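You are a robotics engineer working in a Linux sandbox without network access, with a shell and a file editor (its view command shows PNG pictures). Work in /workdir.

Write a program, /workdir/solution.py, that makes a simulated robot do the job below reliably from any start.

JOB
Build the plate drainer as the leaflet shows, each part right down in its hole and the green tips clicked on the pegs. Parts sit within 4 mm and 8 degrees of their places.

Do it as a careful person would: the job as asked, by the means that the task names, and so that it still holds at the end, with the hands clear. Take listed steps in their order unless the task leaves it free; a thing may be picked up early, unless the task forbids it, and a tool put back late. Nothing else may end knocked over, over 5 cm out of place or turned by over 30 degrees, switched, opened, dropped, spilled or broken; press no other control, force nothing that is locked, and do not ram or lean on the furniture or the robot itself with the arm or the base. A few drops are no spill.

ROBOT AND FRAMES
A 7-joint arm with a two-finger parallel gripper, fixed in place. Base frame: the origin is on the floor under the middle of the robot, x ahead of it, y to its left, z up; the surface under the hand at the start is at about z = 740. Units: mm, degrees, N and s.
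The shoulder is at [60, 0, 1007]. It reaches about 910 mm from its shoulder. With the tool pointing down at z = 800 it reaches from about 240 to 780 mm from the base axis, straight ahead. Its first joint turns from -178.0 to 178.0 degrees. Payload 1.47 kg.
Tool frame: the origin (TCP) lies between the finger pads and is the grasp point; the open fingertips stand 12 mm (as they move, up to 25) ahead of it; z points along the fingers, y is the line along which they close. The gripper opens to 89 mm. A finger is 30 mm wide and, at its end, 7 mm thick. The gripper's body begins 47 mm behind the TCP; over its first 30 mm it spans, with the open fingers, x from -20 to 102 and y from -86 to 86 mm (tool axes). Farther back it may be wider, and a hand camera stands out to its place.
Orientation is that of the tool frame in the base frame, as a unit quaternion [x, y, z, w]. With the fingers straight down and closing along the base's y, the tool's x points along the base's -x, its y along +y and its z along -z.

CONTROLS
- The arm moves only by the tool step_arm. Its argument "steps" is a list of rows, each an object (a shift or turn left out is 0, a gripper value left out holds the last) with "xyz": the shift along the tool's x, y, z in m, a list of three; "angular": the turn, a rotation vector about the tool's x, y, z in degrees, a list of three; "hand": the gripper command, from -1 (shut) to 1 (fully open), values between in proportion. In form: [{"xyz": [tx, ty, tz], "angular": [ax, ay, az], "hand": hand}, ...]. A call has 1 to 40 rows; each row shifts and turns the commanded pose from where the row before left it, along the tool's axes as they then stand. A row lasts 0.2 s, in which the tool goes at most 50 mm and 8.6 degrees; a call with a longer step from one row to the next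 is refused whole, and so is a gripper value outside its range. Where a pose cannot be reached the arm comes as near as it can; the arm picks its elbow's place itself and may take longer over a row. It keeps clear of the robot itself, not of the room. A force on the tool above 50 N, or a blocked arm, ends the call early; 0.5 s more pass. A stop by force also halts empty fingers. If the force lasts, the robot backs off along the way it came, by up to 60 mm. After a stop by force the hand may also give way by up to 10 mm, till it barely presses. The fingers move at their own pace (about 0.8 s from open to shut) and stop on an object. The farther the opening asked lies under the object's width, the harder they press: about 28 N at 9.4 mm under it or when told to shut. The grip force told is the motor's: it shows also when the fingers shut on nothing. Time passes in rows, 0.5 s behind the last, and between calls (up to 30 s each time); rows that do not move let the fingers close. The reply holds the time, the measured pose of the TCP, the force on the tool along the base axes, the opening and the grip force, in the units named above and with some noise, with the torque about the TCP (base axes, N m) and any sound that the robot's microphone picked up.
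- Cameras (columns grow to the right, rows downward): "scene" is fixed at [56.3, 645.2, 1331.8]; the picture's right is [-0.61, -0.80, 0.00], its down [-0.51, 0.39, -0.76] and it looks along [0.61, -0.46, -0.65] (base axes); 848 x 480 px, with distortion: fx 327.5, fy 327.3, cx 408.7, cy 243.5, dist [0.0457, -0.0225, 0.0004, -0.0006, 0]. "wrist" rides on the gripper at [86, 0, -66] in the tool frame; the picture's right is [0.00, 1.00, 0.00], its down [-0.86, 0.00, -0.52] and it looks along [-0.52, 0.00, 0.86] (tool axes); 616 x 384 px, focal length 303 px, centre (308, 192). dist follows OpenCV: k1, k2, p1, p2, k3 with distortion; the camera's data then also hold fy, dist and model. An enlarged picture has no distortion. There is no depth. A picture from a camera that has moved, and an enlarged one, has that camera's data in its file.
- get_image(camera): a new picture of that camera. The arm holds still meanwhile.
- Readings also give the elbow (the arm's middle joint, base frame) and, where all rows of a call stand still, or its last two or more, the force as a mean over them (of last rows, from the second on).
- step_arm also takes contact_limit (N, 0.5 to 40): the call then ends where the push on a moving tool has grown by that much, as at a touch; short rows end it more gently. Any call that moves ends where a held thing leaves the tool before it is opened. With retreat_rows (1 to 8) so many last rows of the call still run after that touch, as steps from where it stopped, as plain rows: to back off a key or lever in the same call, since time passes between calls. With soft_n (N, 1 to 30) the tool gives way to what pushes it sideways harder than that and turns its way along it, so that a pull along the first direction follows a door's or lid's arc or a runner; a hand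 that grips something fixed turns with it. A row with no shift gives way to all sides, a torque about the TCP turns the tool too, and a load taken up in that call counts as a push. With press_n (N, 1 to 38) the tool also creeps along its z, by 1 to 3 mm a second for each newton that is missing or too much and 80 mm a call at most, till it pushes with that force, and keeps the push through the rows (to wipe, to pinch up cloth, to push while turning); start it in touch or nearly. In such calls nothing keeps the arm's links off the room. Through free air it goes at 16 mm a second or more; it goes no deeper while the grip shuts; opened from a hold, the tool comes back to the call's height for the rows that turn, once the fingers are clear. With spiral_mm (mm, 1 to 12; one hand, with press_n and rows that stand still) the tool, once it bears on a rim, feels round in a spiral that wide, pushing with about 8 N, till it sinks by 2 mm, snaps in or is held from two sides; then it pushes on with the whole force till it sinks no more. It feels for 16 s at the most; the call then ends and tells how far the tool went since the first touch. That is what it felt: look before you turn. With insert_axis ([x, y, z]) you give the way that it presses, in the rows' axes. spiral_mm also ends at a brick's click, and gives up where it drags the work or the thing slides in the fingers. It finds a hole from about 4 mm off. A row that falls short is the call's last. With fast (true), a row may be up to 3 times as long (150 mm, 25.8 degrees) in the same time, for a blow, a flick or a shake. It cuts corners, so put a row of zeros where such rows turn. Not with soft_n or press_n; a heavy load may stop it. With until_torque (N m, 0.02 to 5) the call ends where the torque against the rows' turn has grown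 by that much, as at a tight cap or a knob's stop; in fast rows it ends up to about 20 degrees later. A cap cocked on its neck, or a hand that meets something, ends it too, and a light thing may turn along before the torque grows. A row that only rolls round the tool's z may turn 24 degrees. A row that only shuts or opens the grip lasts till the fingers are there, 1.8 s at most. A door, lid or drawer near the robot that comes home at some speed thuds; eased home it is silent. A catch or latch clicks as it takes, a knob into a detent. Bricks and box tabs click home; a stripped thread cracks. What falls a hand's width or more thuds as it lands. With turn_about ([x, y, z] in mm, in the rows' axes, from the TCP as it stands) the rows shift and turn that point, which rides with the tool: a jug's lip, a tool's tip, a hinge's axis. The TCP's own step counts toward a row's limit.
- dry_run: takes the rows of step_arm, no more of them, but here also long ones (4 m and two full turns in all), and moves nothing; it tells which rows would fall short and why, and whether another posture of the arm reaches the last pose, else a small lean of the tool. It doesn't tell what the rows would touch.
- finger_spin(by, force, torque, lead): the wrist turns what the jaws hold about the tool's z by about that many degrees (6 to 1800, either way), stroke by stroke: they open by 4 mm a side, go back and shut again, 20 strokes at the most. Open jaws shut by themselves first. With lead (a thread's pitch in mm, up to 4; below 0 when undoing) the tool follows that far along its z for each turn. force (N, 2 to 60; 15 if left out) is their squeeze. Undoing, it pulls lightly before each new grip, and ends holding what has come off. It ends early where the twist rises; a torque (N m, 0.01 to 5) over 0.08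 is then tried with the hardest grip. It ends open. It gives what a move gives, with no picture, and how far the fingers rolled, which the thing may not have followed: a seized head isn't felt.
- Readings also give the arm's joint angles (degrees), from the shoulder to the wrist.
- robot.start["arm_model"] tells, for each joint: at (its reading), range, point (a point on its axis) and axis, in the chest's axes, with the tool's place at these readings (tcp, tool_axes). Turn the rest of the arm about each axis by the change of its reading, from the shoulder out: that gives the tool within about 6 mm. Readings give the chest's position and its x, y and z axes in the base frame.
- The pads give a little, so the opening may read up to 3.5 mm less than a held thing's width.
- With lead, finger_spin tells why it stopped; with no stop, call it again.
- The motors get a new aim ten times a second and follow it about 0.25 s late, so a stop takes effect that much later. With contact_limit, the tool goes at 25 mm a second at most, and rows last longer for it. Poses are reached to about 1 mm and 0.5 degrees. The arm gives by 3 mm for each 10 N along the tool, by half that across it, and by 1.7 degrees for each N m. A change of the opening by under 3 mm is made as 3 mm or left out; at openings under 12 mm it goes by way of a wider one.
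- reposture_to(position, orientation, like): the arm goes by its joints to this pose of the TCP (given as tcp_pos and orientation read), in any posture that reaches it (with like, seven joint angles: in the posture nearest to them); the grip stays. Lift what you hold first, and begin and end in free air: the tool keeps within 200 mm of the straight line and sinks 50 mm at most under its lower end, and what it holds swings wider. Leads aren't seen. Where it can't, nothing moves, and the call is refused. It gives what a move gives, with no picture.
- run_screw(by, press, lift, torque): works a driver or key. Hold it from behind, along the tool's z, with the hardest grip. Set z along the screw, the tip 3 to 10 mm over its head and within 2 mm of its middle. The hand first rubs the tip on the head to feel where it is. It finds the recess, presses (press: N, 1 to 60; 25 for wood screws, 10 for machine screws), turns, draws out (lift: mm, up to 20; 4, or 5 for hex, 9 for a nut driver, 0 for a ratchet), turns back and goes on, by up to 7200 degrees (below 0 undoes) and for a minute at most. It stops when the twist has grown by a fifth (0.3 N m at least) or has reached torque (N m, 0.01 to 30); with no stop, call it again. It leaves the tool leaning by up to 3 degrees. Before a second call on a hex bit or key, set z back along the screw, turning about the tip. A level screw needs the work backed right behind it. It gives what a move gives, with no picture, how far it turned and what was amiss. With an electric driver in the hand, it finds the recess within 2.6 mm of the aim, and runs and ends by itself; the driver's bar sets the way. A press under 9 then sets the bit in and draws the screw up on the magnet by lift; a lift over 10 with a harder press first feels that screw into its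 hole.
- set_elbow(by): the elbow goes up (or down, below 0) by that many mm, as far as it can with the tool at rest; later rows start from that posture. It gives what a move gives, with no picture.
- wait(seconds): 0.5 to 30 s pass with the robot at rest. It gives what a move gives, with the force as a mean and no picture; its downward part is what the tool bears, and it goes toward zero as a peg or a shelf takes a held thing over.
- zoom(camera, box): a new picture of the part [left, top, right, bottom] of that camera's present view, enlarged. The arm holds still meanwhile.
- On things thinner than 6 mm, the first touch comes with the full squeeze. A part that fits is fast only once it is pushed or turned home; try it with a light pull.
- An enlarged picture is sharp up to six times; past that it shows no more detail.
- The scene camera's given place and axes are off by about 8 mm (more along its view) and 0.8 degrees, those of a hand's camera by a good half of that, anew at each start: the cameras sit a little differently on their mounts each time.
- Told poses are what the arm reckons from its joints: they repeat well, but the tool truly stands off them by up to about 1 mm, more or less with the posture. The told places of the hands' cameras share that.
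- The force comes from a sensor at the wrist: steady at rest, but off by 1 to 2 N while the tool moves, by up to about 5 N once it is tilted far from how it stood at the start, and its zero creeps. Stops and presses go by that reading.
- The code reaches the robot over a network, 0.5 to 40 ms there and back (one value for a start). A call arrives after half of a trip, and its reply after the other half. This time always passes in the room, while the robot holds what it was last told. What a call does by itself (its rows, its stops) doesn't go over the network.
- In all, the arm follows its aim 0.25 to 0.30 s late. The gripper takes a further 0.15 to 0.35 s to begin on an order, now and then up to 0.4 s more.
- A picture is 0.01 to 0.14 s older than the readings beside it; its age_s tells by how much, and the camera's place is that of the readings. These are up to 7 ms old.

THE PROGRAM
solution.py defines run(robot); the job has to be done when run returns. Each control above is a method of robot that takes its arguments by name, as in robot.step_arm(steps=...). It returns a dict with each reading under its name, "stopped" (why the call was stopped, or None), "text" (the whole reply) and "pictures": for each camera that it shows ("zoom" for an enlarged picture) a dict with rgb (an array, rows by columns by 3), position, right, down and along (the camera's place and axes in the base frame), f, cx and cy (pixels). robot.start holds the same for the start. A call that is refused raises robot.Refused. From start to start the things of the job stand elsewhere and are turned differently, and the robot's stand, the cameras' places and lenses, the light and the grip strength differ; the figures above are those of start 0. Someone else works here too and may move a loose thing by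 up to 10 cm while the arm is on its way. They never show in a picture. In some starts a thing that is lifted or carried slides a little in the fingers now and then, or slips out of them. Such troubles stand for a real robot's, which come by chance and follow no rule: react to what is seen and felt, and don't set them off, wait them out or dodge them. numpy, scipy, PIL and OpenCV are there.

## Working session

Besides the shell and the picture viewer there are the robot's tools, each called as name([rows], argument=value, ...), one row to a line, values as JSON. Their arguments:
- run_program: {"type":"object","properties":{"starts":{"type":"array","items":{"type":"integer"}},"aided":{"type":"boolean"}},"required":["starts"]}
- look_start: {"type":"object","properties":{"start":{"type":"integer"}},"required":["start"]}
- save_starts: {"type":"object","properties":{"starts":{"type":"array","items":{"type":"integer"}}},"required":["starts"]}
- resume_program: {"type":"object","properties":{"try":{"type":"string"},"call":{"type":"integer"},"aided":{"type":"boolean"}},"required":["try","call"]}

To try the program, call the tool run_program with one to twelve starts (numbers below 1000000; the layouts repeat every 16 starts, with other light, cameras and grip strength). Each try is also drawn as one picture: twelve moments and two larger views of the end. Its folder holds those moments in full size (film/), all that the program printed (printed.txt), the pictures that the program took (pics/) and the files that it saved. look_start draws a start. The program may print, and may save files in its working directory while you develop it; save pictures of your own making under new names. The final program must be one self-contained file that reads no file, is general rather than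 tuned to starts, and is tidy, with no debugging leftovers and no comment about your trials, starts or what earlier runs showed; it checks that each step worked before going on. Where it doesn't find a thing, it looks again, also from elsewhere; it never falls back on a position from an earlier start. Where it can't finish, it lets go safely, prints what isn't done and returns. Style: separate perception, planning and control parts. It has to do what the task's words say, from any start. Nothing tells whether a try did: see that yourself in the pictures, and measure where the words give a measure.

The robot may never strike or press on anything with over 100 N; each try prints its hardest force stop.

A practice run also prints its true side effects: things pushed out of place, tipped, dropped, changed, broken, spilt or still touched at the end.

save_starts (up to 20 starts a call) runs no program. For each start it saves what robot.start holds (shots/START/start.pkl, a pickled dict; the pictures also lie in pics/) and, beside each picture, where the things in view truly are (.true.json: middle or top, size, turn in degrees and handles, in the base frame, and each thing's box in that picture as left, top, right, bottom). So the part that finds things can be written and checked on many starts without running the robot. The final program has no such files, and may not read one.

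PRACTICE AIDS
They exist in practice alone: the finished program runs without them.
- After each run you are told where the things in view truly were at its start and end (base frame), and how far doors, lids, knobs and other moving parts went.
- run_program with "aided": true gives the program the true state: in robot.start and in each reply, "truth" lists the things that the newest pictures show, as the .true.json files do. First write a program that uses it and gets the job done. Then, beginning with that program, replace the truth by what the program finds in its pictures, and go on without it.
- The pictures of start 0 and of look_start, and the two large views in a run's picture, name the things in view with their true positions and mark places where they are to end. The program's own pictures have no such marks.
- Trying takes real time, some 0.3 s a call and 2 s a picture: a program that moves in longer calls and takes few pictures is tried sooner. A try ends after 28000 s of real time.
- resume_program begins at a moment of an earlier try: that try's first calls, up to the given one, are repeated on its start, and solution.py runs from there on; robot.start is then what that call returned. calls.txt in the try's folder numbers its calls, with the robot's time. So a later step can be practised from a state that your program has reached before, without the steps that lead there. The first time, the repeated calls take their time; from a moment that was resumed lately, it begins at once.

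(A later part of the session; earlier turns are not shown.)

View /workdir/tmp/m.png

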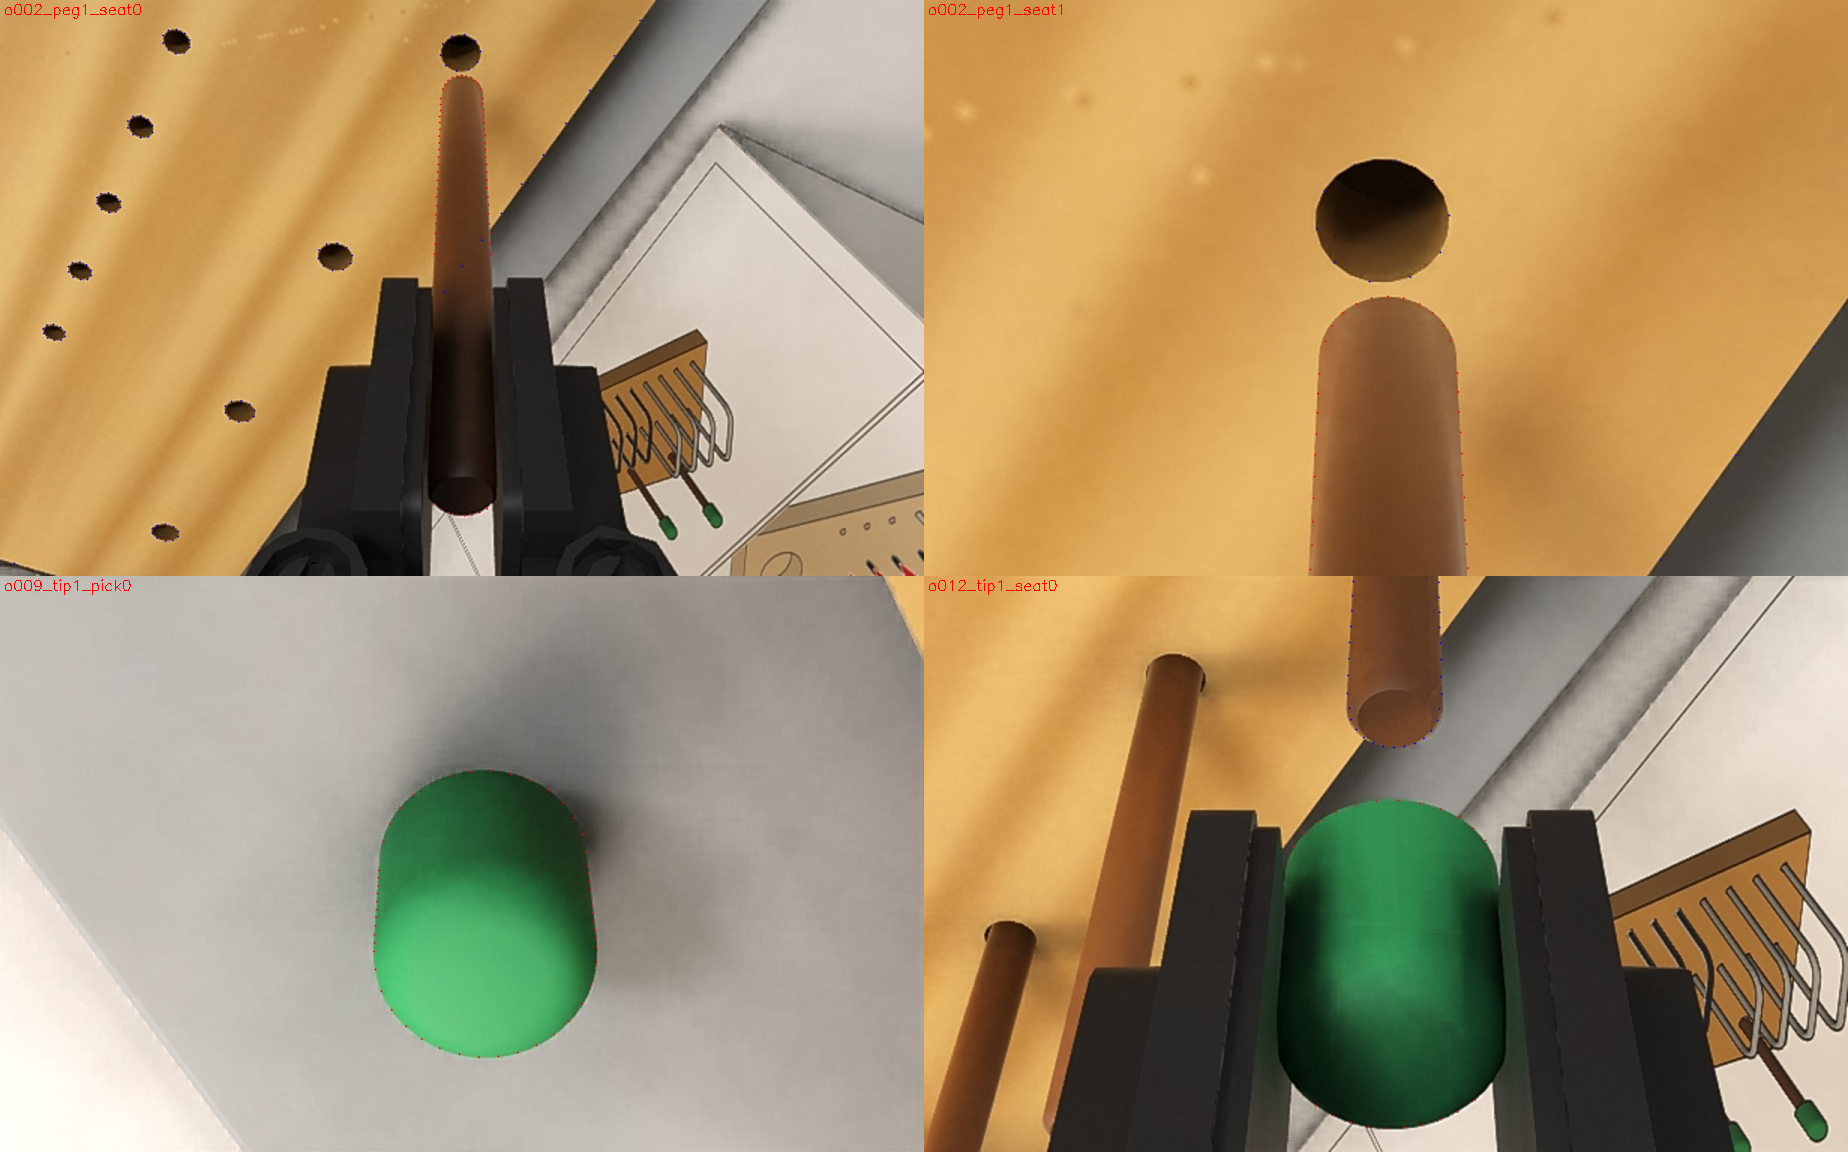

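```bash
cd /workdir && ls && wc -l src/*.py dev_tail.py && cat build.sh && cat src/10_geometry.py src/20_kit.py
```

```text
__pycache__
ba0.py
build.sh
dev_survey.py
dev_tail.py
dv.py
lib0.py
meas.py
mont.py
pics
runs
shots
sol.py
solution.py
src
start0
t1.py
t2.py
t3.py
t4.py
t5.py
t6.py
t7.py
t8.py
t9.py
tmp
  198 src/10_geometry.py
  219 src/20_kit.py
  386 src/30_perception.py
  322 src/40_planning.py
   83 src/50_control.py
  169 src/60_job.py
  177 src/70_build.py
   91 dev_tail.py
 1645 total
#!/bin/bash
# build.sh [devtail.py]
cd /workdir; cat src/*.py > sol.py; cat sol.py $1 > solution.py; python3 -m py_compile solution.py
"""Builds the plate drainer: pegs, green tips, tall hoops, low hoops, pot, drain insert.

Lengths are mm, angles degrees. A pose is a 4 x 4 matrix in the base frame; most
helpers also take stacks of poses.
"""
import cv2
import numpy as np
from scipy.optimize import least_squares
from scipy.spatial.transform import Rotation

# =============================================================================
# Geometry
# =============================================================================

X, Y, Z = np.eye(3)
NOWHERE = np.zeros(3)


class Trouble(Exception):
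    """A step that could not be done."""


def length(vectors):
    return np.sqrt((np.asarray(vectors) ** 2).sum(-1))


def unit(vectors):
    return vectors / (length(vectors)[..., None] + 1e-12)


def wrap(angle):
    return (angle + 180.0) % 360.0 - 180.0


def angle_between(a, b):
    return np.degrees(np.arccos(np.clip((unit(a) * unit(b)).sum(-1), -1, 1)))


def heading(vectors):
    return np.degrees(np.arctan2(vectors[..., 1], vectors[..., 0]))


def shift(offsets):
    offsets = np.asarray(offsets, float)
    poses = np.tile(np.eye(4), offsets.shape[:-1] + (1, 1))
    poses[..., :3, 3] = offsets
    return poses


def turn(axis, angles=1.0):
    """Turns by rotation vectors, or about one axis by each of the angles."""
    vectors = np.asarray(angles, float)[..., None] * np.asarray(axis, float)
    poses = shift(np.zeros(vectors.shape))
    matrices = Rotation.from_rotvec(vectors.reshape(-1, 3), degrees=True).as_matrix()
    poses[..., :3, :3] = matrices.reshape(vectors.shape + (3,))
    return poses


def turn_of(poses):
    vectors = Rotation.from_matrix(poses[..., :3, :3].reshape(-1, 3, 3)).as_rotvec(degrees=True)
    return vectors.reshape(poses.shape[:-2] + (3,))


def swing(a, b):
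    """Rotation vector of the smallest turn from direction a to direction b."""
    return unit(np.cross(a, b)) * angle_between(a, b)[..., None]


def pose_from(axes, position):
    left, _, right = np.linalg.svd(np.array(axes, float).T)
    pose = shift(position)
    pose[:3, :3] = left @ right
    return pose


def inverse(poses):
    return np.linalg.inv(poses)


def place(poses, points):
    """Points given in the poses' own frames, in the outer frame."""
    points = np.asarray(points, float)
    if points.ndim == 1:
        return poses[..., :3, :3] @ points + poses[..., :3, 3]
    return points @ np.swapaxes(poses[..., :3, :3], -1, -2) + poses[..., None, :3, 3]


def origin(poses):
    return poses[..., :3, 3]


def axis_z(poses):
    return poses[..., :3, 2]


def lattice(*values):
    """Every combination of the values, one to a row."""
    return np.stack(np.meshgrid(*values, indexing="ij"), -1).reshape(-1, len(values)).astype(float)


def span(first, last, step):
    return np.linspace(first, last, int(np.ceil(abs(last - first) / step)) + 1)


def along(corners, step):
    """Evenly spread points on a line through the corners, with their directions and spacing."""
    corners = np.asarray(corners, float)
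    way = np.r_[0, np.cumsum(length(np.diff(corners, axis=0)))]
    count = max(1, round(way[-1] / step))
    marks = (np.arange(count) + 0.5) * way[-1] / count
    points = np.column_stack([np.interp(marks, way, column) for column in corners.T])
    directions = unit(np.diff(corners, axis=0))[np.searchsorted(way, marks) - 1]
    return points, directions, way[-1] / count


def circle(radius, height, count, centre=(0, 0)):
    angles = np.radians(np.arange(count) * 360.0 / count)
    return np.column_stack([centre[0] + radius * np.cos(angles), centre[1] + radius * np.sin(angles),
                            np.full(count, height)])


def box_distance(points, low, high):
    """Signed distance of points from an axis-parallel box."""
    out = np.maximum(low - points, points - high)
    return length(np.maximum(out, 0)) + np.minimum(out.max(-1), 0)


class Outline:
    """The lines along which a thing shows edges, as samples in its own frame.

    A sample is a point of a centre line, its direction and the radius of the rounding
    about it. The edge lies where the line of sight grazes that rounding. It counts while
    its outward normal lies within two bounds and its face is turned to the camera.
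    """

    def __init__(self, table=np.zeros((0, 17))):
        self.table = table
        self.point, self.direction, self.bound_a, self.bound_b, self.face = (
            table[:, 3 * i:3 * i + 3] for i in range(5))
        self.radius, self.weight = table[:, 15], table[:, 16]

    def __add__(self, other):
        return Outline(np.vstack([self.table, other.table]))

    @classmethod
    def of(cls, points, directions, weight, radius=0.0, bounds=(NOWHERE, NOWHERE), face=NOWHERE):
        vectors = [np.broadcast_to(v, points.shape) for v in (points, directions, *bounds, face)]
        return cls(np.column_stack(vectors + [np.full(len(points), v) for v in (radius, weight)]))

    @classmethod
    def rod(cls, corners, radius, step):
        points, directions, spacing = along(corners, step)
        return cls.of(points, directions, spacing, radius) + cls.of(points, -directions, spacing, radius)

    @classmethod
    def rim(cls, radius, height, way, count, rounding=0.0):
        """The end of a turned part, as far as it is on the silhouette; way is Z or -Z."""
        points = circle(radius - rounding, height - way[2] * rounding, count)
        outward = circle(1, 0, count)
        sides = [cls.of(points, sign * np.cross(Z, outward), 2 * np.pi * radius / count, rounding,
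                        (outward, way)) for sign in (1, -1)]
        return sides[0] + sides[1]

    @classmethod
    def ring(cls, radius, height, face, count, centre=(0, 0)):
        """A sharp round edge on a flat face."""
        return cls.of(circle(radius, height, count, centre), np.cross(Z, circle(1, 0, count)),
                      2 * np.pi * radius / count, face=face)

    @classmethod
    def rectangle(cls, low, high, step):
        """Sharp straight edges on the face z = 0."""
        corners = [(x, y, 0) for x, y in (low, (high[0], low[1]), high, (low[0], high[1]), low)]
        return cls.of(*along(corners, step), face=Z)

    def moved(self, pose):
        vectors = [v @ pose[:3, :3].T for v in (self.direction, self.bound_a, self.bound_b, self.face)]
        return Outline(np.column_stack([place(pose, self.point), *vectors, self.radius, self.weight]))

    def thinned(self, count):
        share = max(1.0, len(self.table) / count)
        table = self.table[np.arange(0, len(self.table) - 0.5, share).astype(int)].copy()
        table[:, 16] *= share
        return Outline(table)

    def seen_from(self, eyes):
        """Edge points, their outward normals and their visible lengths (0 where unseen)."""
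        sight = self.point - eyes[..., None, :]
        normals = np.cross(self.direction, sight)
        aside = length(normals) + 1e-9
        normals /= aside[..., None]
        seen = (((normals * self.bound_a).sum(-1) >= 0) & ((normals * self.bound_b).sum(-1) >= 0)
                & ((sight * self.face).sum(-1) <= 0) & (aside > 1.1 * self.radius))
        grazed = self.radius / np.sqrt(np.maximum(1 - (self.radius / aside) ** 2, 0.1))
        points = self.point + grazed[..., None] * normals
        return points, normals, seen * self.weight * aside / length(sight)


# =============================================================================
# The kit and the hand: sizes and shapes
# =============================================================================

TABLE_GUESS = 740.0
BOARD_HALF = np.array([105.0, 170.0])
BOARD_THICKNESS = 26.0
MAT_HALF = np.array([165.0, 440.0])
MAT_THICKNESS = 10.0
HOLE_DEPTH = 18.0
HOOP_HALF = 40.0
HOLDER_HEIGHT = 16.0
LEAFLET_HALF, LEAFLET_HEIGHT, LEAFLET_SLOPE = 210.0, 297.0, 60.0

# Seats in the board's frame: origin amid its top, x toward the peg row, y away from the recess.
PEG_SEATS = [(68.0, y) for y in (-120.0, -40.0, 40.0, 120.0)]
HOOP_SEATS = [(-40.0, 145.0 - 30.0 * i) for i in range(7)]
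POT_SEAT = (-40.0, -115.0)
HOOP_HOLES = [(x + side * HOOP_HALF, y) for x, y in HOOP_SEATS for side in (-1, 1)]
HOLES = np.array([(x, y, 0.0) for x, y in HOOP_HOLES + PEG_SEATS])

DOWN = turn(X, 180.0)
CAMERA_IN_TOOL = pose_from([(0, 1, 0), (-0.856, 0, -0.517), (-0.517, 0, 0.856)], (86.5, 0, -66.7))
WIDEST = 88.8
PAD_HALF = 15.0


def fingertip(opening):
    """How far the fingertips stand ahead of the TCP; the fingers swing on 55 mm links."""
    return np.sqrt(55.0 ** 2 - (opening / 2 - 8.2) ** 2) - 29.4


def finger_boxes(opening):
    """Pads first, then the bars and links behind them, as (low, high) corners in the tool frame."""
    gap, tip = opening / 2, fingertip(opening)
    boxes = []
    for half, inner, outer, back, front in ((PAD_HALF, gap, gap + 7, 42, 0), (9, gap + 7, gap + 14.5, 40, 11),
                                            (15, gap, gap + 18, 58, 36), (15, gap, gap + 35, 66, 52),
                                            (12, 0, gap + 55, 105, 62)):
        boxes += [((-half, inner, tip - back), (half, outer, tip - front)),
                  ((-half, -outer, tip - back), (half, -inner, tip - front))]
    return np.array(boxes, float)


BODY_BOXES = np.array([((-27, -58, -100), (27, 58, -47)), ((-40, -58, -170), (40, 58, -100)),
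                       ((66, -16, -90), (108, 16, -46)), ((30, -8, -145), (85, 8, -75)),
                       ((-68, -25, -160), (-35, 25, -90)), ((-50, -50, -290), (50, 50, -170))], float)


class Grasp:
    """A way to hold a part: the tool's pose in the part's frame, the width held and the
    opening with which the fingers come and go."""

    def __init__(self, pose, width, opening, cost):
        self.pose, self.width, self.opening, self.cost = pose, width, opening, cost


def end_grasps(level, width, opening, sideways=(0,)):
    """Hold something round along z from above, with the fingertips down to level."""
    return [Grasp(shift((0, 0, level)) @ DOWN @ turn(Y, tilt) @ shift((aside, 0, -fingertip(width))), width,
                  opening, abs(tilt) / 30 + abs(aside) / 10) for tilt, aside in lattice((0, -15, 15, -30, 30), sideways)]


def side_grasps(level, width, opening, depth, cost=0.0):
    """Hold something round along z about level, the pads' leading corner depth past its axis.
    The tool is tilted from the z axis, with its camera to either side."""
    grasps = []
    for tilt, flip in lattice((45, 60, 75, 90, 105, 120, 135, 150), (0, 180)):
        sin, cos = np.sin(np.radians(tilt)), np.cos(np.radians(tilt))
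        # The axis crosses the pad from its leading side edge to its end, or to its other side edge.
        start = depth * cos / sin
        end = -np.copysign(min(depth * sin / max(abs(cos), 1e-6), 2 * PAD_HALF / sin - abs(start)), cos)
        corner = np.array([-depth, 0, level - (start + end) / 2])
        pad_end = corner + np.copysign(PAD_HALF, cos) * np.array([cos, 0, -sin])
        pose = shift(pad_end) @ DOWN @ turn(Y, -tilt) @ turn(Z, flip) @ shift((0, 0, -fingertip(width)))
        grasps.append(Grasp(pose, width, opening, cost + tilt / 30))
    return grasps


def hoop_grasps(height, wire):
    """By the bar, rolled so that the camera sees both feet; a flat hoop also by a leg."""
    grasps = []
    for roll, pitch in lattice((-35, -20, 20, 35), (-30, -15, 0, 15, 30)):
        pose = (shift((0, 0, height - wire / 2)) @ DOWN @ turn(X, roll) @ turn(Y, pitch)
                @ shift((0, 0, 9.0 - fingertip(wire))))
        grasps.append(Grasp(pose, wire, wire + 12, (abs(roll) - 20 + abs(pitch)) / 20))
    for side in (-1, 1):
        for grasp in side_grasps(height - 30, wire, wire + 16, wire / 2 - 0.8, cost=3.0):
            grasp.pose = shift((side * HOOP_HALF, 0, 0)) @ turn(Z, 90.0) @ grasp.pose
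            grasps.append(grasp)
    return grasps


def balls_along(corners, radius):
    points = along(corners, radius * 1.5)[0]
    return np.column_stack([points, np.full(len(points), radius)])


def balls_round(radius, height, size):
    points = circle(radius - size, height, int(4 * radius / size))
    return np.column_stack([points, np.full(len(points), size)])


class Kind:
    """A kind of thing. A part's frame has z up and its origin under the part as it stands.

    Its outline is for seeing it and its balls for keeping clear of it. The marks are heights on
    its axis at which it has its colour; its stances are the ways it can rest on a level top.
    """

    def __init__(self, name, outline, height=0.0, balls=None, grasps=(), lying=None, colour=None, marks=(),
                 spins=np.arange(0, 360, 15), feet=((0, 0, 0),)):
        self.name, self.outline, self.height, self.balls = name, outline, height, balls
        self.colour, self.marks = colour, np.outer(marks, Z)
        self.spins, self.feet = turn(Z, spins), np.array(feet, float)
        self.round = len(spins) > 2
        self.rough = outline.thinned(90)
        self.middle = np.array([0, 0, height / 2])
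        self.size = length(outline.point - self.middle).max()
        self.standing = np.eye(4)
        self.lying = None if lying is None else lying @ shift(-self.middle)
        self.grasps = sorted(filter(self.fits_hand, grasps), key=lambda grasp: grasp.cost)

    def fits_hand(self, grasp):
        centres = place(inverse(grasp.pose), self.balls[:, :3])
        return all((box_distance(centres, low, high) > self.balls[:, 3] + margin).all()
                   for boxes, margin in ((BODY_BOXES, 4.0), (finger_boxes(grasp.width), -0.8))
                   for low, high in boxes)


def make_peg(radius=5.0, height=115.0):
    outline = (Outline.rod([(0, 0, 3), (0, 0, height - 3)], radius, 3.0)
               + Outline.rim(radius - 0.3, height, Z, 24, 2.0) + Outline.rim(radius - 0.3, 0, -Z, 24, 2.0))
    grasps = end_grasps(height - 28, 2 * radius, 28.0) + side_grasps(height - 25, 2 * radius, 28.0, radius - 1.0)
    return Kind("peg", outline, height, balls_along([(0, 0, 1), (0, 0, height - 1)], radius), grasps,
                shift((0, 0, radius)) @ turn(Y, 90.0), "wood", (35, 70, 105))


def make_tip(radius=9.5, height=21.5, rounding=5.5):
    outline = (Outline.rod([(0, 0, 0), (0, 0, height - rounding)], radius, 1.5)
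               + Outline.rim(radius, height, Z, 32, rounding) + Outline.rim(radius, 0, -Z, 32))
    balls = np.vstack([[(0, 0, height - radius, radius)], balls_round(radius, 2.5, 2.5)])
    grasps = end_grasps(5.0, 2 * radius, 36.0, (0, -8, 8)) + side_grasps(9.0, 2 * radius, 36.0, radius - 2.0)
    return Kind("tip", outline, height, balls, grasps, shift((0, 0, radius)) @ turn(Y, 90.0), "green", (6, 15))


def make_hoop(name, height, radius=3.0, bend=14.0):
    quarter = np.radians(np.linspace(0, 90, 7))
    corner = np.column_stack([HOOP_HALF - bend + bend * np.cos(quarter), 0 * quarter,
                              height - radius - bend + bend * np.sin(quarter)])
    half = np.vstack([[(HOOP_HALF, 0, 1.0)], corner])
    wire = np.vstack([half, half[::-1] * (-1, 1, 1)])
    outline, feet = Outline.rod(wire, radius, 3.0), [(-HOOP_HALF, 0, 0), (HOOP_HALF, 0, 0)]
    for foot in feet:
        outline += Outline.rim(radius, 0, -Z, 12, 1.0).moved(shift(foot))
    return Kind(name, outline, height, balls_along(wire, radius), hoop_grasps(height, 2 * radius),
                shift((0, 0, radius)) @ turn(X, 90.0), spins=(0, 180), feet=feet)


def make_pot(radius=29.0, height=95.0, wall=3.0):
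    outline = (Outline.rod([(0, 0, 3), (0, 0, height)], radius, 4.0) + Outline.rim(radius, 0, -Z, 40, 2.5)
               + Outline.rim(radius, height, Z, 40) + Outline.ring(radius - wall, height, Z, 32))
    balls = [balls_round(radius, level, 3.0) for level in (3.0, height - 3)]
    balls += [balls_round(radius, level, 5.0) for level in span(14, height - 14, 12)]
    grasps = (end_grasps(height - 32, 2 * radius, 82.0) + side_grasps(height - 25, 2 * radius, 82.0, 14.0)
              + side_grasps(28.0, 2 * radius, 82.0, 14.0, cost=2.0))
    return Kind("pot", outline, height, np.vstack(balls), grasps, shift((0, 0, radius)) @ turn(Y, 90.0))


def make_insert(radius=24.5, height=118.0, stem=3.5, knob=8.0, neck=98.0, disc=3.0):
    outline = (Outline.rim(radius, 0, -Z, 40) + Outline.rim(radius, disc, Z, 40)
               + Outline.rod([(0, 0, 25), (0, 0, neck - 5)], stem, 4.0) + Outline.rim(knob, neck, -Z, 20, 2.0)
               + Outline.rod([(0, 0, neck + 2), (0, 0, height - 3)], knob, 3.0)
               + Outline.rim(knob, height, Z, 20, 3.0))
    balls = np.vstack([balls_round(radius, 3.0, 3.0), balls_along([(0, 0, 3), (0, 0, neck)], stem),
                       [(0, 0, neck + knob, knob), (0, 0, height - knob, knob)]])
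    grasps = (end_grasps(neck + 2, 2 * knob, 40.0) + side_grasps(height - 10, 2 * knob, 40.0, knob - 2.0)
              + side_grasps(50.0, 2 * stem, 32.0, 9.0, cost=2.0))
    droop = np.degrees(np.arcsin((radius - knob) / (height - 5)))
    return Kind("insert", outline, height, balls, grasps,
                shift((0, 0, (radius + knob) / 2 - 0.3)) @ turn(Y, 90.0 + droop), "green", (2, height - 10))


def make_board():
    outline = Outline.rectangle(-BOARD_HALF, BOARD_HALF, 12.0) + Outline.ring(29.3, 0, Z, 24, POT_SEAT)
    for centres, radius in ((HOOP_HOLES, 3.6), (PEG_SEATS, 5.4)):
        for centre in centres:
            outline += Outline.ring(radius, 0, Z, 10, centre)
    return Kind("board", outline)


PEG, TIP, POT, INSERT = make_peg(), make_tip(), make_pot(), make_insert()
TALL_HOOP, LOW_HOOP = make_hoop("tall hoop", 108.0), make_hoop("low hoop", 76.0)
KIT = {PEG: 4, INSERT: 1, POT: 1, TIP: 4, TALL_HOOP: 4, LOW_HOOP: 3}
HELD_UPRIGHT = (PEG, TALL_HOOP, LOW_HOOP)
BOARD = make_board()
MAT = Kind("mat", Outline.rectangle(-MAT_HALF, MAT_HALF, 20.0))
LEAFLET = Kind("leaflet", Outline.rectangle((-LEAFLET_HALF, 0), (LEAFLET_HALF, LEAFLET_HEIGHT), 15.0))


class Seat:
    """A place for a part. Its mouth lies on the board or on the part in the host seat; the part
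    goes in by depth and is pushed home with force."""

    def __init__(self, name, kind, mouth, depth, force, host=None):
        self.name, self.kind, self.mouth, self.depth, self.force, self.host = name, kind, mouth, depth, force, host
        self.part = None


def leaflet_steps():
    """The seats, in the leaflet's order."""
    pegs = [Seat(f"peg {i + 1}", PEG, (*spot, 0), HOLE_DEPTH, 8.0) for i, spot in enumerate(PEG_SEATS[::-1])]
    tips = [Seat(f"tip {i + 1}", TIP, (0, 0, PEG.height), 15.0, 22.0, peg) for i, peg in enumerate(pegs)]
    hoops = [Seat(f"hoop {i + 1}", TALL_HOOP if i < 4 else LOW_HOOP, (*spot, 0), HOLE_DEPTH, 8.0)
             for i, spot in enumerate(HOOP_SEATS)]
    pot = Seat("pot", POT, (*POT_SEAT, 0), HOLE_DEPTH, 8.0)
    return pegs + tips + hoops + [pot, Seat("insert", INSERT, (0, 0, POT.height), POT.height - 3, 4.0, pot)]
```

```bash
cd /workdir && cat src/30_perception.py
```

```text
# =============================================================================
# Perception
# =============================================================================

class View:
    """A picture from the hand camera. The camera tells how it truly sits on its mount."""

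    def __init__(self, picture, camera, opening):
        self.rgb = np.asarray(picture["rgb"], np.float32)
        self.told = pose_from([picture[k] for k in ("right", "down", "along")], picture["position"])
        self.focal = picture["f"]
        self.centre = np.array([picture["cx"], picture["cy"]]) - 0.5
        self.camera, self.opening = camera, opening
        self.kept = {}

    @property
    def pose(self):
        return self.told @ self.camera.error

    def keep(self, key, make):
        if key not in self.kept:
            self.kept[key] = make()

    def forget(self):
        self.kept = {}

    def pixels(self, local):
        return local[..., :2] / np.maximum(local[..., 2:], 1e-3) * self.focal + self.centre

    def project(self, points):
        return self.pixels(place(inverse(self.pose), points))

    def rays(self, pixels):
        local = np.concatenate([(pixels - self.centre) / self.focal, np.ones(pixels.shape[:-1] + (1,))], -1)
        return local @ self.pose[:3, :3].T

    def on_level(self, pixels, level):
        rays, eye = self.rays(pixels), origin(self.pose)
        return eye + rays * ((level - eye[2]) / np.minimum(rays[..., 2:], -1e-3))

    def sample(self, image, pixels):
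        """Nearest values of a picture-sized array."""
        columns = np.clip(pixels[..., 0] + 0.5, 0, image.shape[1] - 1).astype(int)
        rows = np.clip(pixels[..., 1] + 0.5, 0, image.shape[0] - 1).astype(int)
        return image[rows, columns]

    def clear(self):
        """Where the picture shows something other than the fingers."""
        def make():
            mask = np.zeros(self.rgb.shape[:2], np.uint8)
            mask[3:-3, 3:-3] = 1
            for low, high in finger_boxes(self.opening)[:8]:
                corners = lattice(*zip(low - 0.8, high + 0.8))
                pixels = self.pixels(place(inverse(CAMERA_IN_TOOL @ self.camera.error), corners))
                cv2.fillConvexPoly(mask, cv2.convexHull(np.clip(pixels, -9999, 9999).astype(np.int32)), 0)
            return mask > 0
        return self.keep("clear", make)

    def shows(self, points):
        return self.sample(self.clear(), self.project(points))

    def colour(self, name):
        """How much each pixel is of that colour, from 0 to 1."""
        def make():
            return colour_share(cv2.GaussianBlur(self.rgb, (0, 0), 0.8) / self.camera.white, name)
        return self.keep(name, make)

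    def slopes(self):
        return self.keep("slopes", lambda: slopes_of(cv2.GaussianBlur(self.rgb, (0, 0), 1.0)))

    def faintest(self):
        """The least slope that stands out from the grain."""
        return self.keep("faintest", lambda: 0.5 + 2.0 * np.percentile(length(self.slopes()[0][::4, ::4]), 40))

    def evidence(self, green, blur):
        """Edge directions as complex numbers, spread over blur pixels.

        Those of green things point out of them; else their angle is doubled and so has no sign.
        """
        blur = 2 ** (round(2 * np.log2(max(blur, 1.0))) / 2)

        def make():
            if green:
                across, down = slopes_of(cv2.GaussianBlur(self.colour("green"), (0, 0), blur))
                field = -(across + 1j * down) * 2.8 * blur
            else:
                across, down = self.slopes()
                power = (across ** 2 + down ** 2).sum(-1) + (1.5 * self.faintest()) ** 2
                parts = [cv2.GaussianBlur(part.sum(-1) / power, (0, 0), blur)
                         for part in (across ** 2 - down ** 2, 2 * across * down)]
                field = (parts[0] + 1j * parts[1]) * max(1.0, blur / 2)
            return (field / np.maximum(1, abs(field))).astype(np.complex64)
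        return self.keep((green, blur), make)

    def expect(self, outline, poses, floor=None):
        """Where an outline shows: points in the camera's frame, pixels, normals and weights."""
        to_camera = inverse(self.pose) @ poses
        points, normals, weights = outline.seen_from(origin(inverse(to_camera)))
        local = place(to_camera, points)
        pixels = self.pixels(local)
        normals = unit(normals @ np.swapaxes(to_camera[..., :2, :3], -1, -2))
        weights = weights * self.sample(self.clear(), pixels)
        if floor is not None:
            weights = weights * (local @ self.pose[2, :3] + self.pose[2, 3] > floor)
        return local, pixels, normals, weights


def slopes_of(image):
    return cv2.Sobel(image, cv2.CV_32F, 1, 0) / 8, cv2.Sobel(image, cv2.CV_32F, 0, 1) / 8


def colour_share(rgb, name):
    red, green, blue = np.moveaxis(rgb, -1, 0)
    if name == "green":
        share = ((green - np.maximum(red, blue)) / (green + 10) - 0.10) / 0.12
    else:
        share = np.minimum((red - blue) / (red + 20) - 0.25, (red - green) / (red + 20) - 0.03) / 0.06
    return np.clip(share, 0, 1).astype(np.float32)


def white_of(views):
    """The colour cast, from the greyish pixels."""
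    rgb = np.vstack([view.rgb[::4, ::4].reshape(-1, 3) for view in views])
    grey = rgb[(rgb.min(1) > 50) & (rgb.max(1) < 245) & (rgb.min(1) > 0.75 * rgb.max(1))]
    return np.median(grey / grey.mean(1, keepdims=True), axis=0) if len(grey) else np.ones(3, np.float32)


# ---- the board, and the camera's seat on its mount

def wood_centres(picture, level):
    """Where the patches of wood in any camera's picture lie at that level, the largest first."""
    wood = colour_share(np.asarray(picture["rgb"], np.float32), "wood") > 0.5
    _, _, stats, centres = cv2.connectedComponentsWithStats(
        cv2.morphologyEx(wood.astype(np.uint8), cv2.MORPH_OPEN, np.ones((5, 5))))
    found = []
    for index in 1 + np.argsort(-stats[1:, cv2.CC_STAT_AREA])[:3]:
        right, down = (centres[index] - (picture["cx"], picture["cy"])) / picture["f"]
        ray = np.array([right, down, 1.0]) @ np.array([picture[k] for k in ("right", "down", "along")])
        if ray[2] < -0.2 and stats[index, cv2.CC_STAT_AREA] > 400:
            found.append(picture["position"] + ray * (level - picture["position"][2]) / ray[2])
    return found


def hole_spots(view, level):
    """Middles of the small dark spots in wood, in pixels."""
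    size = 2 * int(10 * view.focal / (origin(view.pose)[2] - level)) + 1
    red, wood = view.rgb[..., 0], view.colour("wood")
    around = cv2.morphologyEx(cv2.GaussianBlur(red, (0, 0), 1.0), cv2.MORPH_CLOSE, np.ones((size, size)))
    dark = 1 - red / (around + 1)
    count, labels, stats, _ = cv2.connectedComponentsWithStats((dark > 0.35).astype(np.uint8))
    spots = []
    for index in range(1, count):
        left, top, width, height, area = stats[index]
        if (area < 8 or max(width, height) > min(size, 2.5 * min(width, height)) or min(left, top) < 6
                or left + width > red.shape[1] - 6 or top + height > red.shape[0] - 6):
            continue
        window = np.s_[top - 5:top + height + 5, left - 5:left + width + 5]
        spot = cv2.dilate((labels[window] == index).astype(np.uint8), np.ones((5, 5)))
        ring = cv2.dilate(spot, np.ones((5, 5))) > spot
        if wood[window][ring].mean() > 0.9 and dark[window][ring].max() < 0.25:
            moments = cv2.moments(np.clip((dark[window] - 0.1) / 0.4, 0, 1) * spot)
            spots.append((left - 5 + moments["m10"] / moments["m00"], top - 5 + moments["m01"] / moments["m00"]))
    return np.array(spots).reshape(-1, 2)


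def recognise_board(view, level):
    """The board's rough pose from its pattern of holes, with the spots seen and the holes that
    they are; or None."""
    spots = hole_spots(view, level)
    if len(spots) < 12:
        return None
    points = view.on_level(spots, level)
    steps = points[:, None] - points
    gaps = length(steps) + 1e6 * np.eye(len(points))
    pitch = np.median(gaps.min(1))
    if abs(pitch - 30) > 8:
        return None
    eye = origin(view.pose)
    points = eye + (points - eye) * 30 / pitch
    rows = np.degrees(np.angle(np.exp(2j * np.radians(heading(steps[abs(gaps - pitch) < 3]))).sum())) / 2
    poses = np.concatenate([shift((points[:, None] - place(facing, HOLES)).reshape(-1, 3)) @ facing
                            for facing in turn(Z, [rows - 90, rows + 90])])
    misses = length(place(poses, HOLES)[:, :, None] - points)
    best = np.minimum(misses.min(-1), 7).sum(1).argmin()
    found = misses[best].min(-1) < 7
    if found.sum() < 13 or found[-4:].sum() < 2:
        return None
    return poses[best], spots[misses[best].argmin(-1)[found]], HOLES[found]


def calibrate(sightings, board, camera):
    """Fits the camera's seat and the board's pose to the holes seen; returns the board's pose."""
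    # The unknowns: the camera's error, the board's, and that of the arm's reckoning in each view.
    spreads = np.array([(5, 5, 8, 0.7, 0.7, 0.7), (50, 50, 50, 0.02, 0.02, 10)]
                       + [(0.5, 0.5, 0.5, 0.08, 0.08, 0.08)] * len(sightings))

    def motions(values):
        values = values.reshape(-1, 6) * spreads
        return shift(values[:, :3]) @ turn(values[:, 3:])

    def misses(values):
        error, board_error, *view_errors = motions(values)
        found = [view.pixels(place(inverse(view.told @ error @ slack) @ board @ board_error, holes)) - spots
                 for (view, spots, holes), slack in zip(sightings, view_errors)]
        return np.r_[np.concatenate(found).ravel() / 0.2, values]

    solution = least_squares(misses, np.zeros(spreads.size), loss="soft_l1", f_scale=3.0)
    if np.median(abs(solution.fun)) > 3:
        raise Trouble("the pictures of the board do not agree")
    camera.error, board_error = motions(solution.x)[:2]
    return board @ board_error


# ---- fitting outlines to pictures

class Fit:
    """A fitted pose; quality is the share of the outline that lies on edges."""

    def __init__(self, kind, pose, quality, views):
        self.kind, self.pose, self.quality, self.views = kind, pose, quality, views


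def agreement(kind, views, poses, blur, floor=None):
    """How well each of many poses fits the pictures, to within about blur mm."""
    scores, green = [], kind.colour == "green"
    for some in np.array_split(poses, 1 + len(poses) // 2000):
        total, seen = 0.0, kind.rough.weight.sum() / 3
        for view in views:
            local, pixels, normals, weights = view.expect(kind.rough, some, floor)
            if weights.any():
                scale = view.focal / np.median(local[..., 2][weights > 0])
                facing = (normals[..., 0] - 1j * normals[..., 1]) ** (1 if green else 2)
                found = view.sample(view.evidence(green, blur * scale), pixels)
                total = total + (weights * (found * facing).real).sum(-1)
                seen = seen + weights.sum(-1)
        scores.append(np.broadcast_to(total / seen, len(some)))
    return np.concatenate(scores)


def match_edges(kind, view, pose, reach, floor):
    """Looks for an edge across each sample of the outline.

    Returns the samples, the normals of the planes of sight through the edges found (both in
    the base frame), the samples' weights, whether an edge was found, and mm to a pixel.
    """
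    local, pixels, normals, weights = view.expect(kind.outline, pose, floor)
    local, pixels, normals, weights = (values[weights > 0] for values in (local, pixels, normals, weights))
    if len(local) < 8:
        return None
    scale = np.median(local[:, 2]) / view.focal
    width = max(reach / scale, 1.5)
    offsets = np.arange(-int(2 * width) - 6, int(2 * width) + 7) / 2
    grid = (pixels[:, None] + offsets[:, None] * normals[:, None]).astype(np.float32)

    def profile(image):
        return cv2.remap(image, grid, None, cv2.INTER_LINEAR, borderMode=cv2.BORDER_REPLICATE)

    across, down = map(profile, view.slopes())
    a, b = normals[:, 0, None, None], normals[:, 1, None, None]
    strength = length(across * a + down * b)
    merit = np.sqrt(strength) * (strength > np.maximum(view.faintest(), 1.5 * length(down * a - across * b)))
    if kind.colour == "green":
        share = profile(view.colour("green"))
        change = np.roll(share, 5, 1) - np.roll(share, -5, 1)
        merit = merit * change * (change > 0.25)
    peak = (strength >= np.roll(strength, 1, 1)) & (strength > np.roll(strength, -1, 1))
    merit = merit * peak * (abs(offsets) <= width) * np.exp(-(offsets / width) ** 2)
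    rows, best = np.arange(len(local)), np.clip(merit.argmax(1), 1, len(offsets) - 2)
    before, at, after = (strength[rows, best + i] for i in (-1, 0, 1))
    offset = offsets[best] + 0.25 * (after - before) / np.maximum(2 * at - before - after, 1e-6)
    found = merit.max(1) > 0
    edges = (pixels + (offset * found)[:, None] * normals - view.centre) / view.focal
    planes = unit(np.column_stack([normals, -(normals * edges).sum(1)]))
    return place(view.pose, local), planes @ view.pose[:3, :3].T, weights, found, scale


def refine(kind, views, pose, spread, frame=None, prior=None, floor=None, reaches=(3.0, 2.0, 1.2, 0.8)):
    """Draws a pose onto the edges. It may leave the prior by about spread: three shifts and
    three turns in the given frame (if none, level axes through the part's middle)."""
    prior = pose if prior is None else prior
    frame = shift(place(prior, kind.middle)) if frame is None else frame
    stiffness = 1 / np.array(spread, float) ** 2
    for reach in reaches:
        matches = [(view, match_edges(kind, view, pose, reach, floor)) for view in views]
        matches = [(origin(view.pose), *match) for view, match in matches if match]
        if not matches:
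            return Fit(kind, pose, 0.0, 0)
        start = inverse(pose)
        for _ in range(3):
            away = inverse(frame) @ pose @ inverse(prior) @ frame
            matrix, pull = np.diag(stiffness), -stiffness * np.r_[origin(away), turn_of(away)]
            shares = []
            for eye, points, planes, weights, found, scale in matches:
                points = place(pose @ start, points)
                gaps = ((points - eye) * planes).sum(1)
                levers = np.radians(np.cross(points - origin(frame), planes))
                rows = np.hstack([planes @ frame[:3, :3], levers @ frame[:3, :3]])
                noise = 0.12 + 0.4 * scale
                trust = found * weights * 60 / kind.outline.weight.sum() / noise ** 2
                trust = trust / (1 + (gaps / max(noise, reach / 3)) ** 2)
                matrix += rows.T @ (rows * trust[:, None])
                pull -= rows.T @ (gaps * trust)
                shares.append(((found * weights * np.exp(-(gaps / noise / 2.5) ** 2)).sum(), weights.sum()))
            step = np.linalg.solve(matrix, pull)
            pose = frame @ shift(step[:3]) @ turn(step[3:]) @ inverse(frame) @ pose
    met, seen = np.array(shares).T
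    return Fit(kind, pose, met.sum() / seen.sum(), int((met > 0.1 * kind.outline.weight.sum()).sum()))


def home_in(kind, views, pose, blur, freedom, frame=None, floor=None):
    """Random search round a rough pose, ever finer; freedom weighs the three shifts and turns."""
    random = np.random.default_rng(0)
    scales = np.array(freedom, float) * np.repeat([0.8, np.degrees(0.8 / kind.size)], 3)
    while blur > 0.9:
        centre = shift(place(pose, kind.middle)) if frame is None else frame
        steps = random.normal(size=(160, 6)) * scales * blur
        steps[0] = 0
        trials = centre @ shift(steps[:, :3]) @ turn(steps[:, 3:]) @ inverse(centre) @ pose
        pose = trials[agreement(kind, views, trials, blur, floor).argmax()]
        blur *= 0.75
    return pose


def best_fit(kind, views, guesses, blur, spread, floor=None, reaches=(2.0, 1.2, 0.8)):
    """The fit from the most promising of many guesses."""
    pose = guesses[agreement(kind, views, guesses, blur, floor).argmax()]
    freedom = np.minimum(1, np.array(spread) / (6, 6, 6, 8, 8, 8))
    return refine(kind, views, home_in(kind, views, pose, blur, freedom, floor=floor), spread, prior=pose,
                  floor=floor, reaches=reaches)


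def in_colour(kind, views, points, slack):
    """Which points lie in the kind's colour, give or take slack mm, in most views that show them."""
    hits, seen = np.zeros(points.shape[:-1]), np.zeros(points.shape[:-1])
    for view in views:
        size = 2 * int(slack * view.focal / np.median(length(points - origin(view.pose))) + 0.5) + 1
        pixels = view.project(points)
        shown = view.sample(view.clear(), pixels)
        hits += shown * (view.sample(cv2.dilate(view.colour(kind.colour), np.ones((size, size))), pixels) > 0.5)
        seen += shown
    return (hits >= min(2, len(views))) & (hits > 0.6 * seen)


def resting_poses(kind, views, spots, stance, yaws):
    """The ways the part may rest at the spots, as far as its colour allows."""
    if kind.colour and len(spots):
        spots = spots[in_colour(kind, views, spots + place(stance, kind.middle), 4.0)]
    poses = (shift(spots)[:, None] @ turn(Z, yaws) @ stance).reshape(-1, 4, 4)
    if kind.colour and len(poses):
        poses = poses[in_colour(kind, views, place(poses, kind.marks), 4.0).all(1)]
    return poses


def discover(kind, views, guesses, blur, count, floor=None):
    """Fits at the most promising places among many guesses, the best first. At each place, the
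    different ways to lie or stand compete."""
    if not len(guesses):
        return []
    scores, middles, axes = agreement(kind, views, guesses, blur, floor), place(guesses, kind.middle), axis_z(guesses)
    spread = (8, 8, 1.0, 2, 2, 15) if kind.round else (8, 8, 1.0, 4, 4, 8)
    fits = []
    while len(fits) < count and scores.max() > 0.1:
        near = length(middles - middles[scores.argmax()]) < max(14.0, 3 * blur)
        enough, rivals = 0.6 * scores.max(), []
        open_ = near.copy()
        while len(rivals) < 4 and (open_ & (scores > enough)).any():
            best = np.where(open_, scores, -1).argmax()
            rivals.append(best_fit(kind, views, guesses[best][None], blur, spread, floor))
            open_ &= angle_between(axes, axes[best]) > 50
        fits.append(max(rivals, key=lambda fit: fit.quality))
        scores[near] = 0
    return sorted(fits, key=lambda fit: -fit.quality)


def find_mat(views, board):
    guesses = board @ shift(lattice(span(-64, 64, 8), span(-80, 80, 8), [-BOARD_THICKNESS]))
    return best_fit(MAT, views, guesses, 6.0, (10, 10, 0.1, 0.01, 0.01, 1), reaches=(8, 5, 3, 2))


def find_leaflet(views, board):
    places = lattice(span(130, 270, 14), span(-160, 160, 16), [-BOARD_THICKNESS - 5], span(-110, -70, 5))
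    guesses = board @ shift(places[:, :3]) @ turn(Z, places[:, 3]) @ turn(X, LEAFLET_SLOPE)
    return best_fit(LEAFLET, views, guesses, 8.0, (12, 12, 1, 1, 1, 5), reaches=(8, 5, 3, 2))
```

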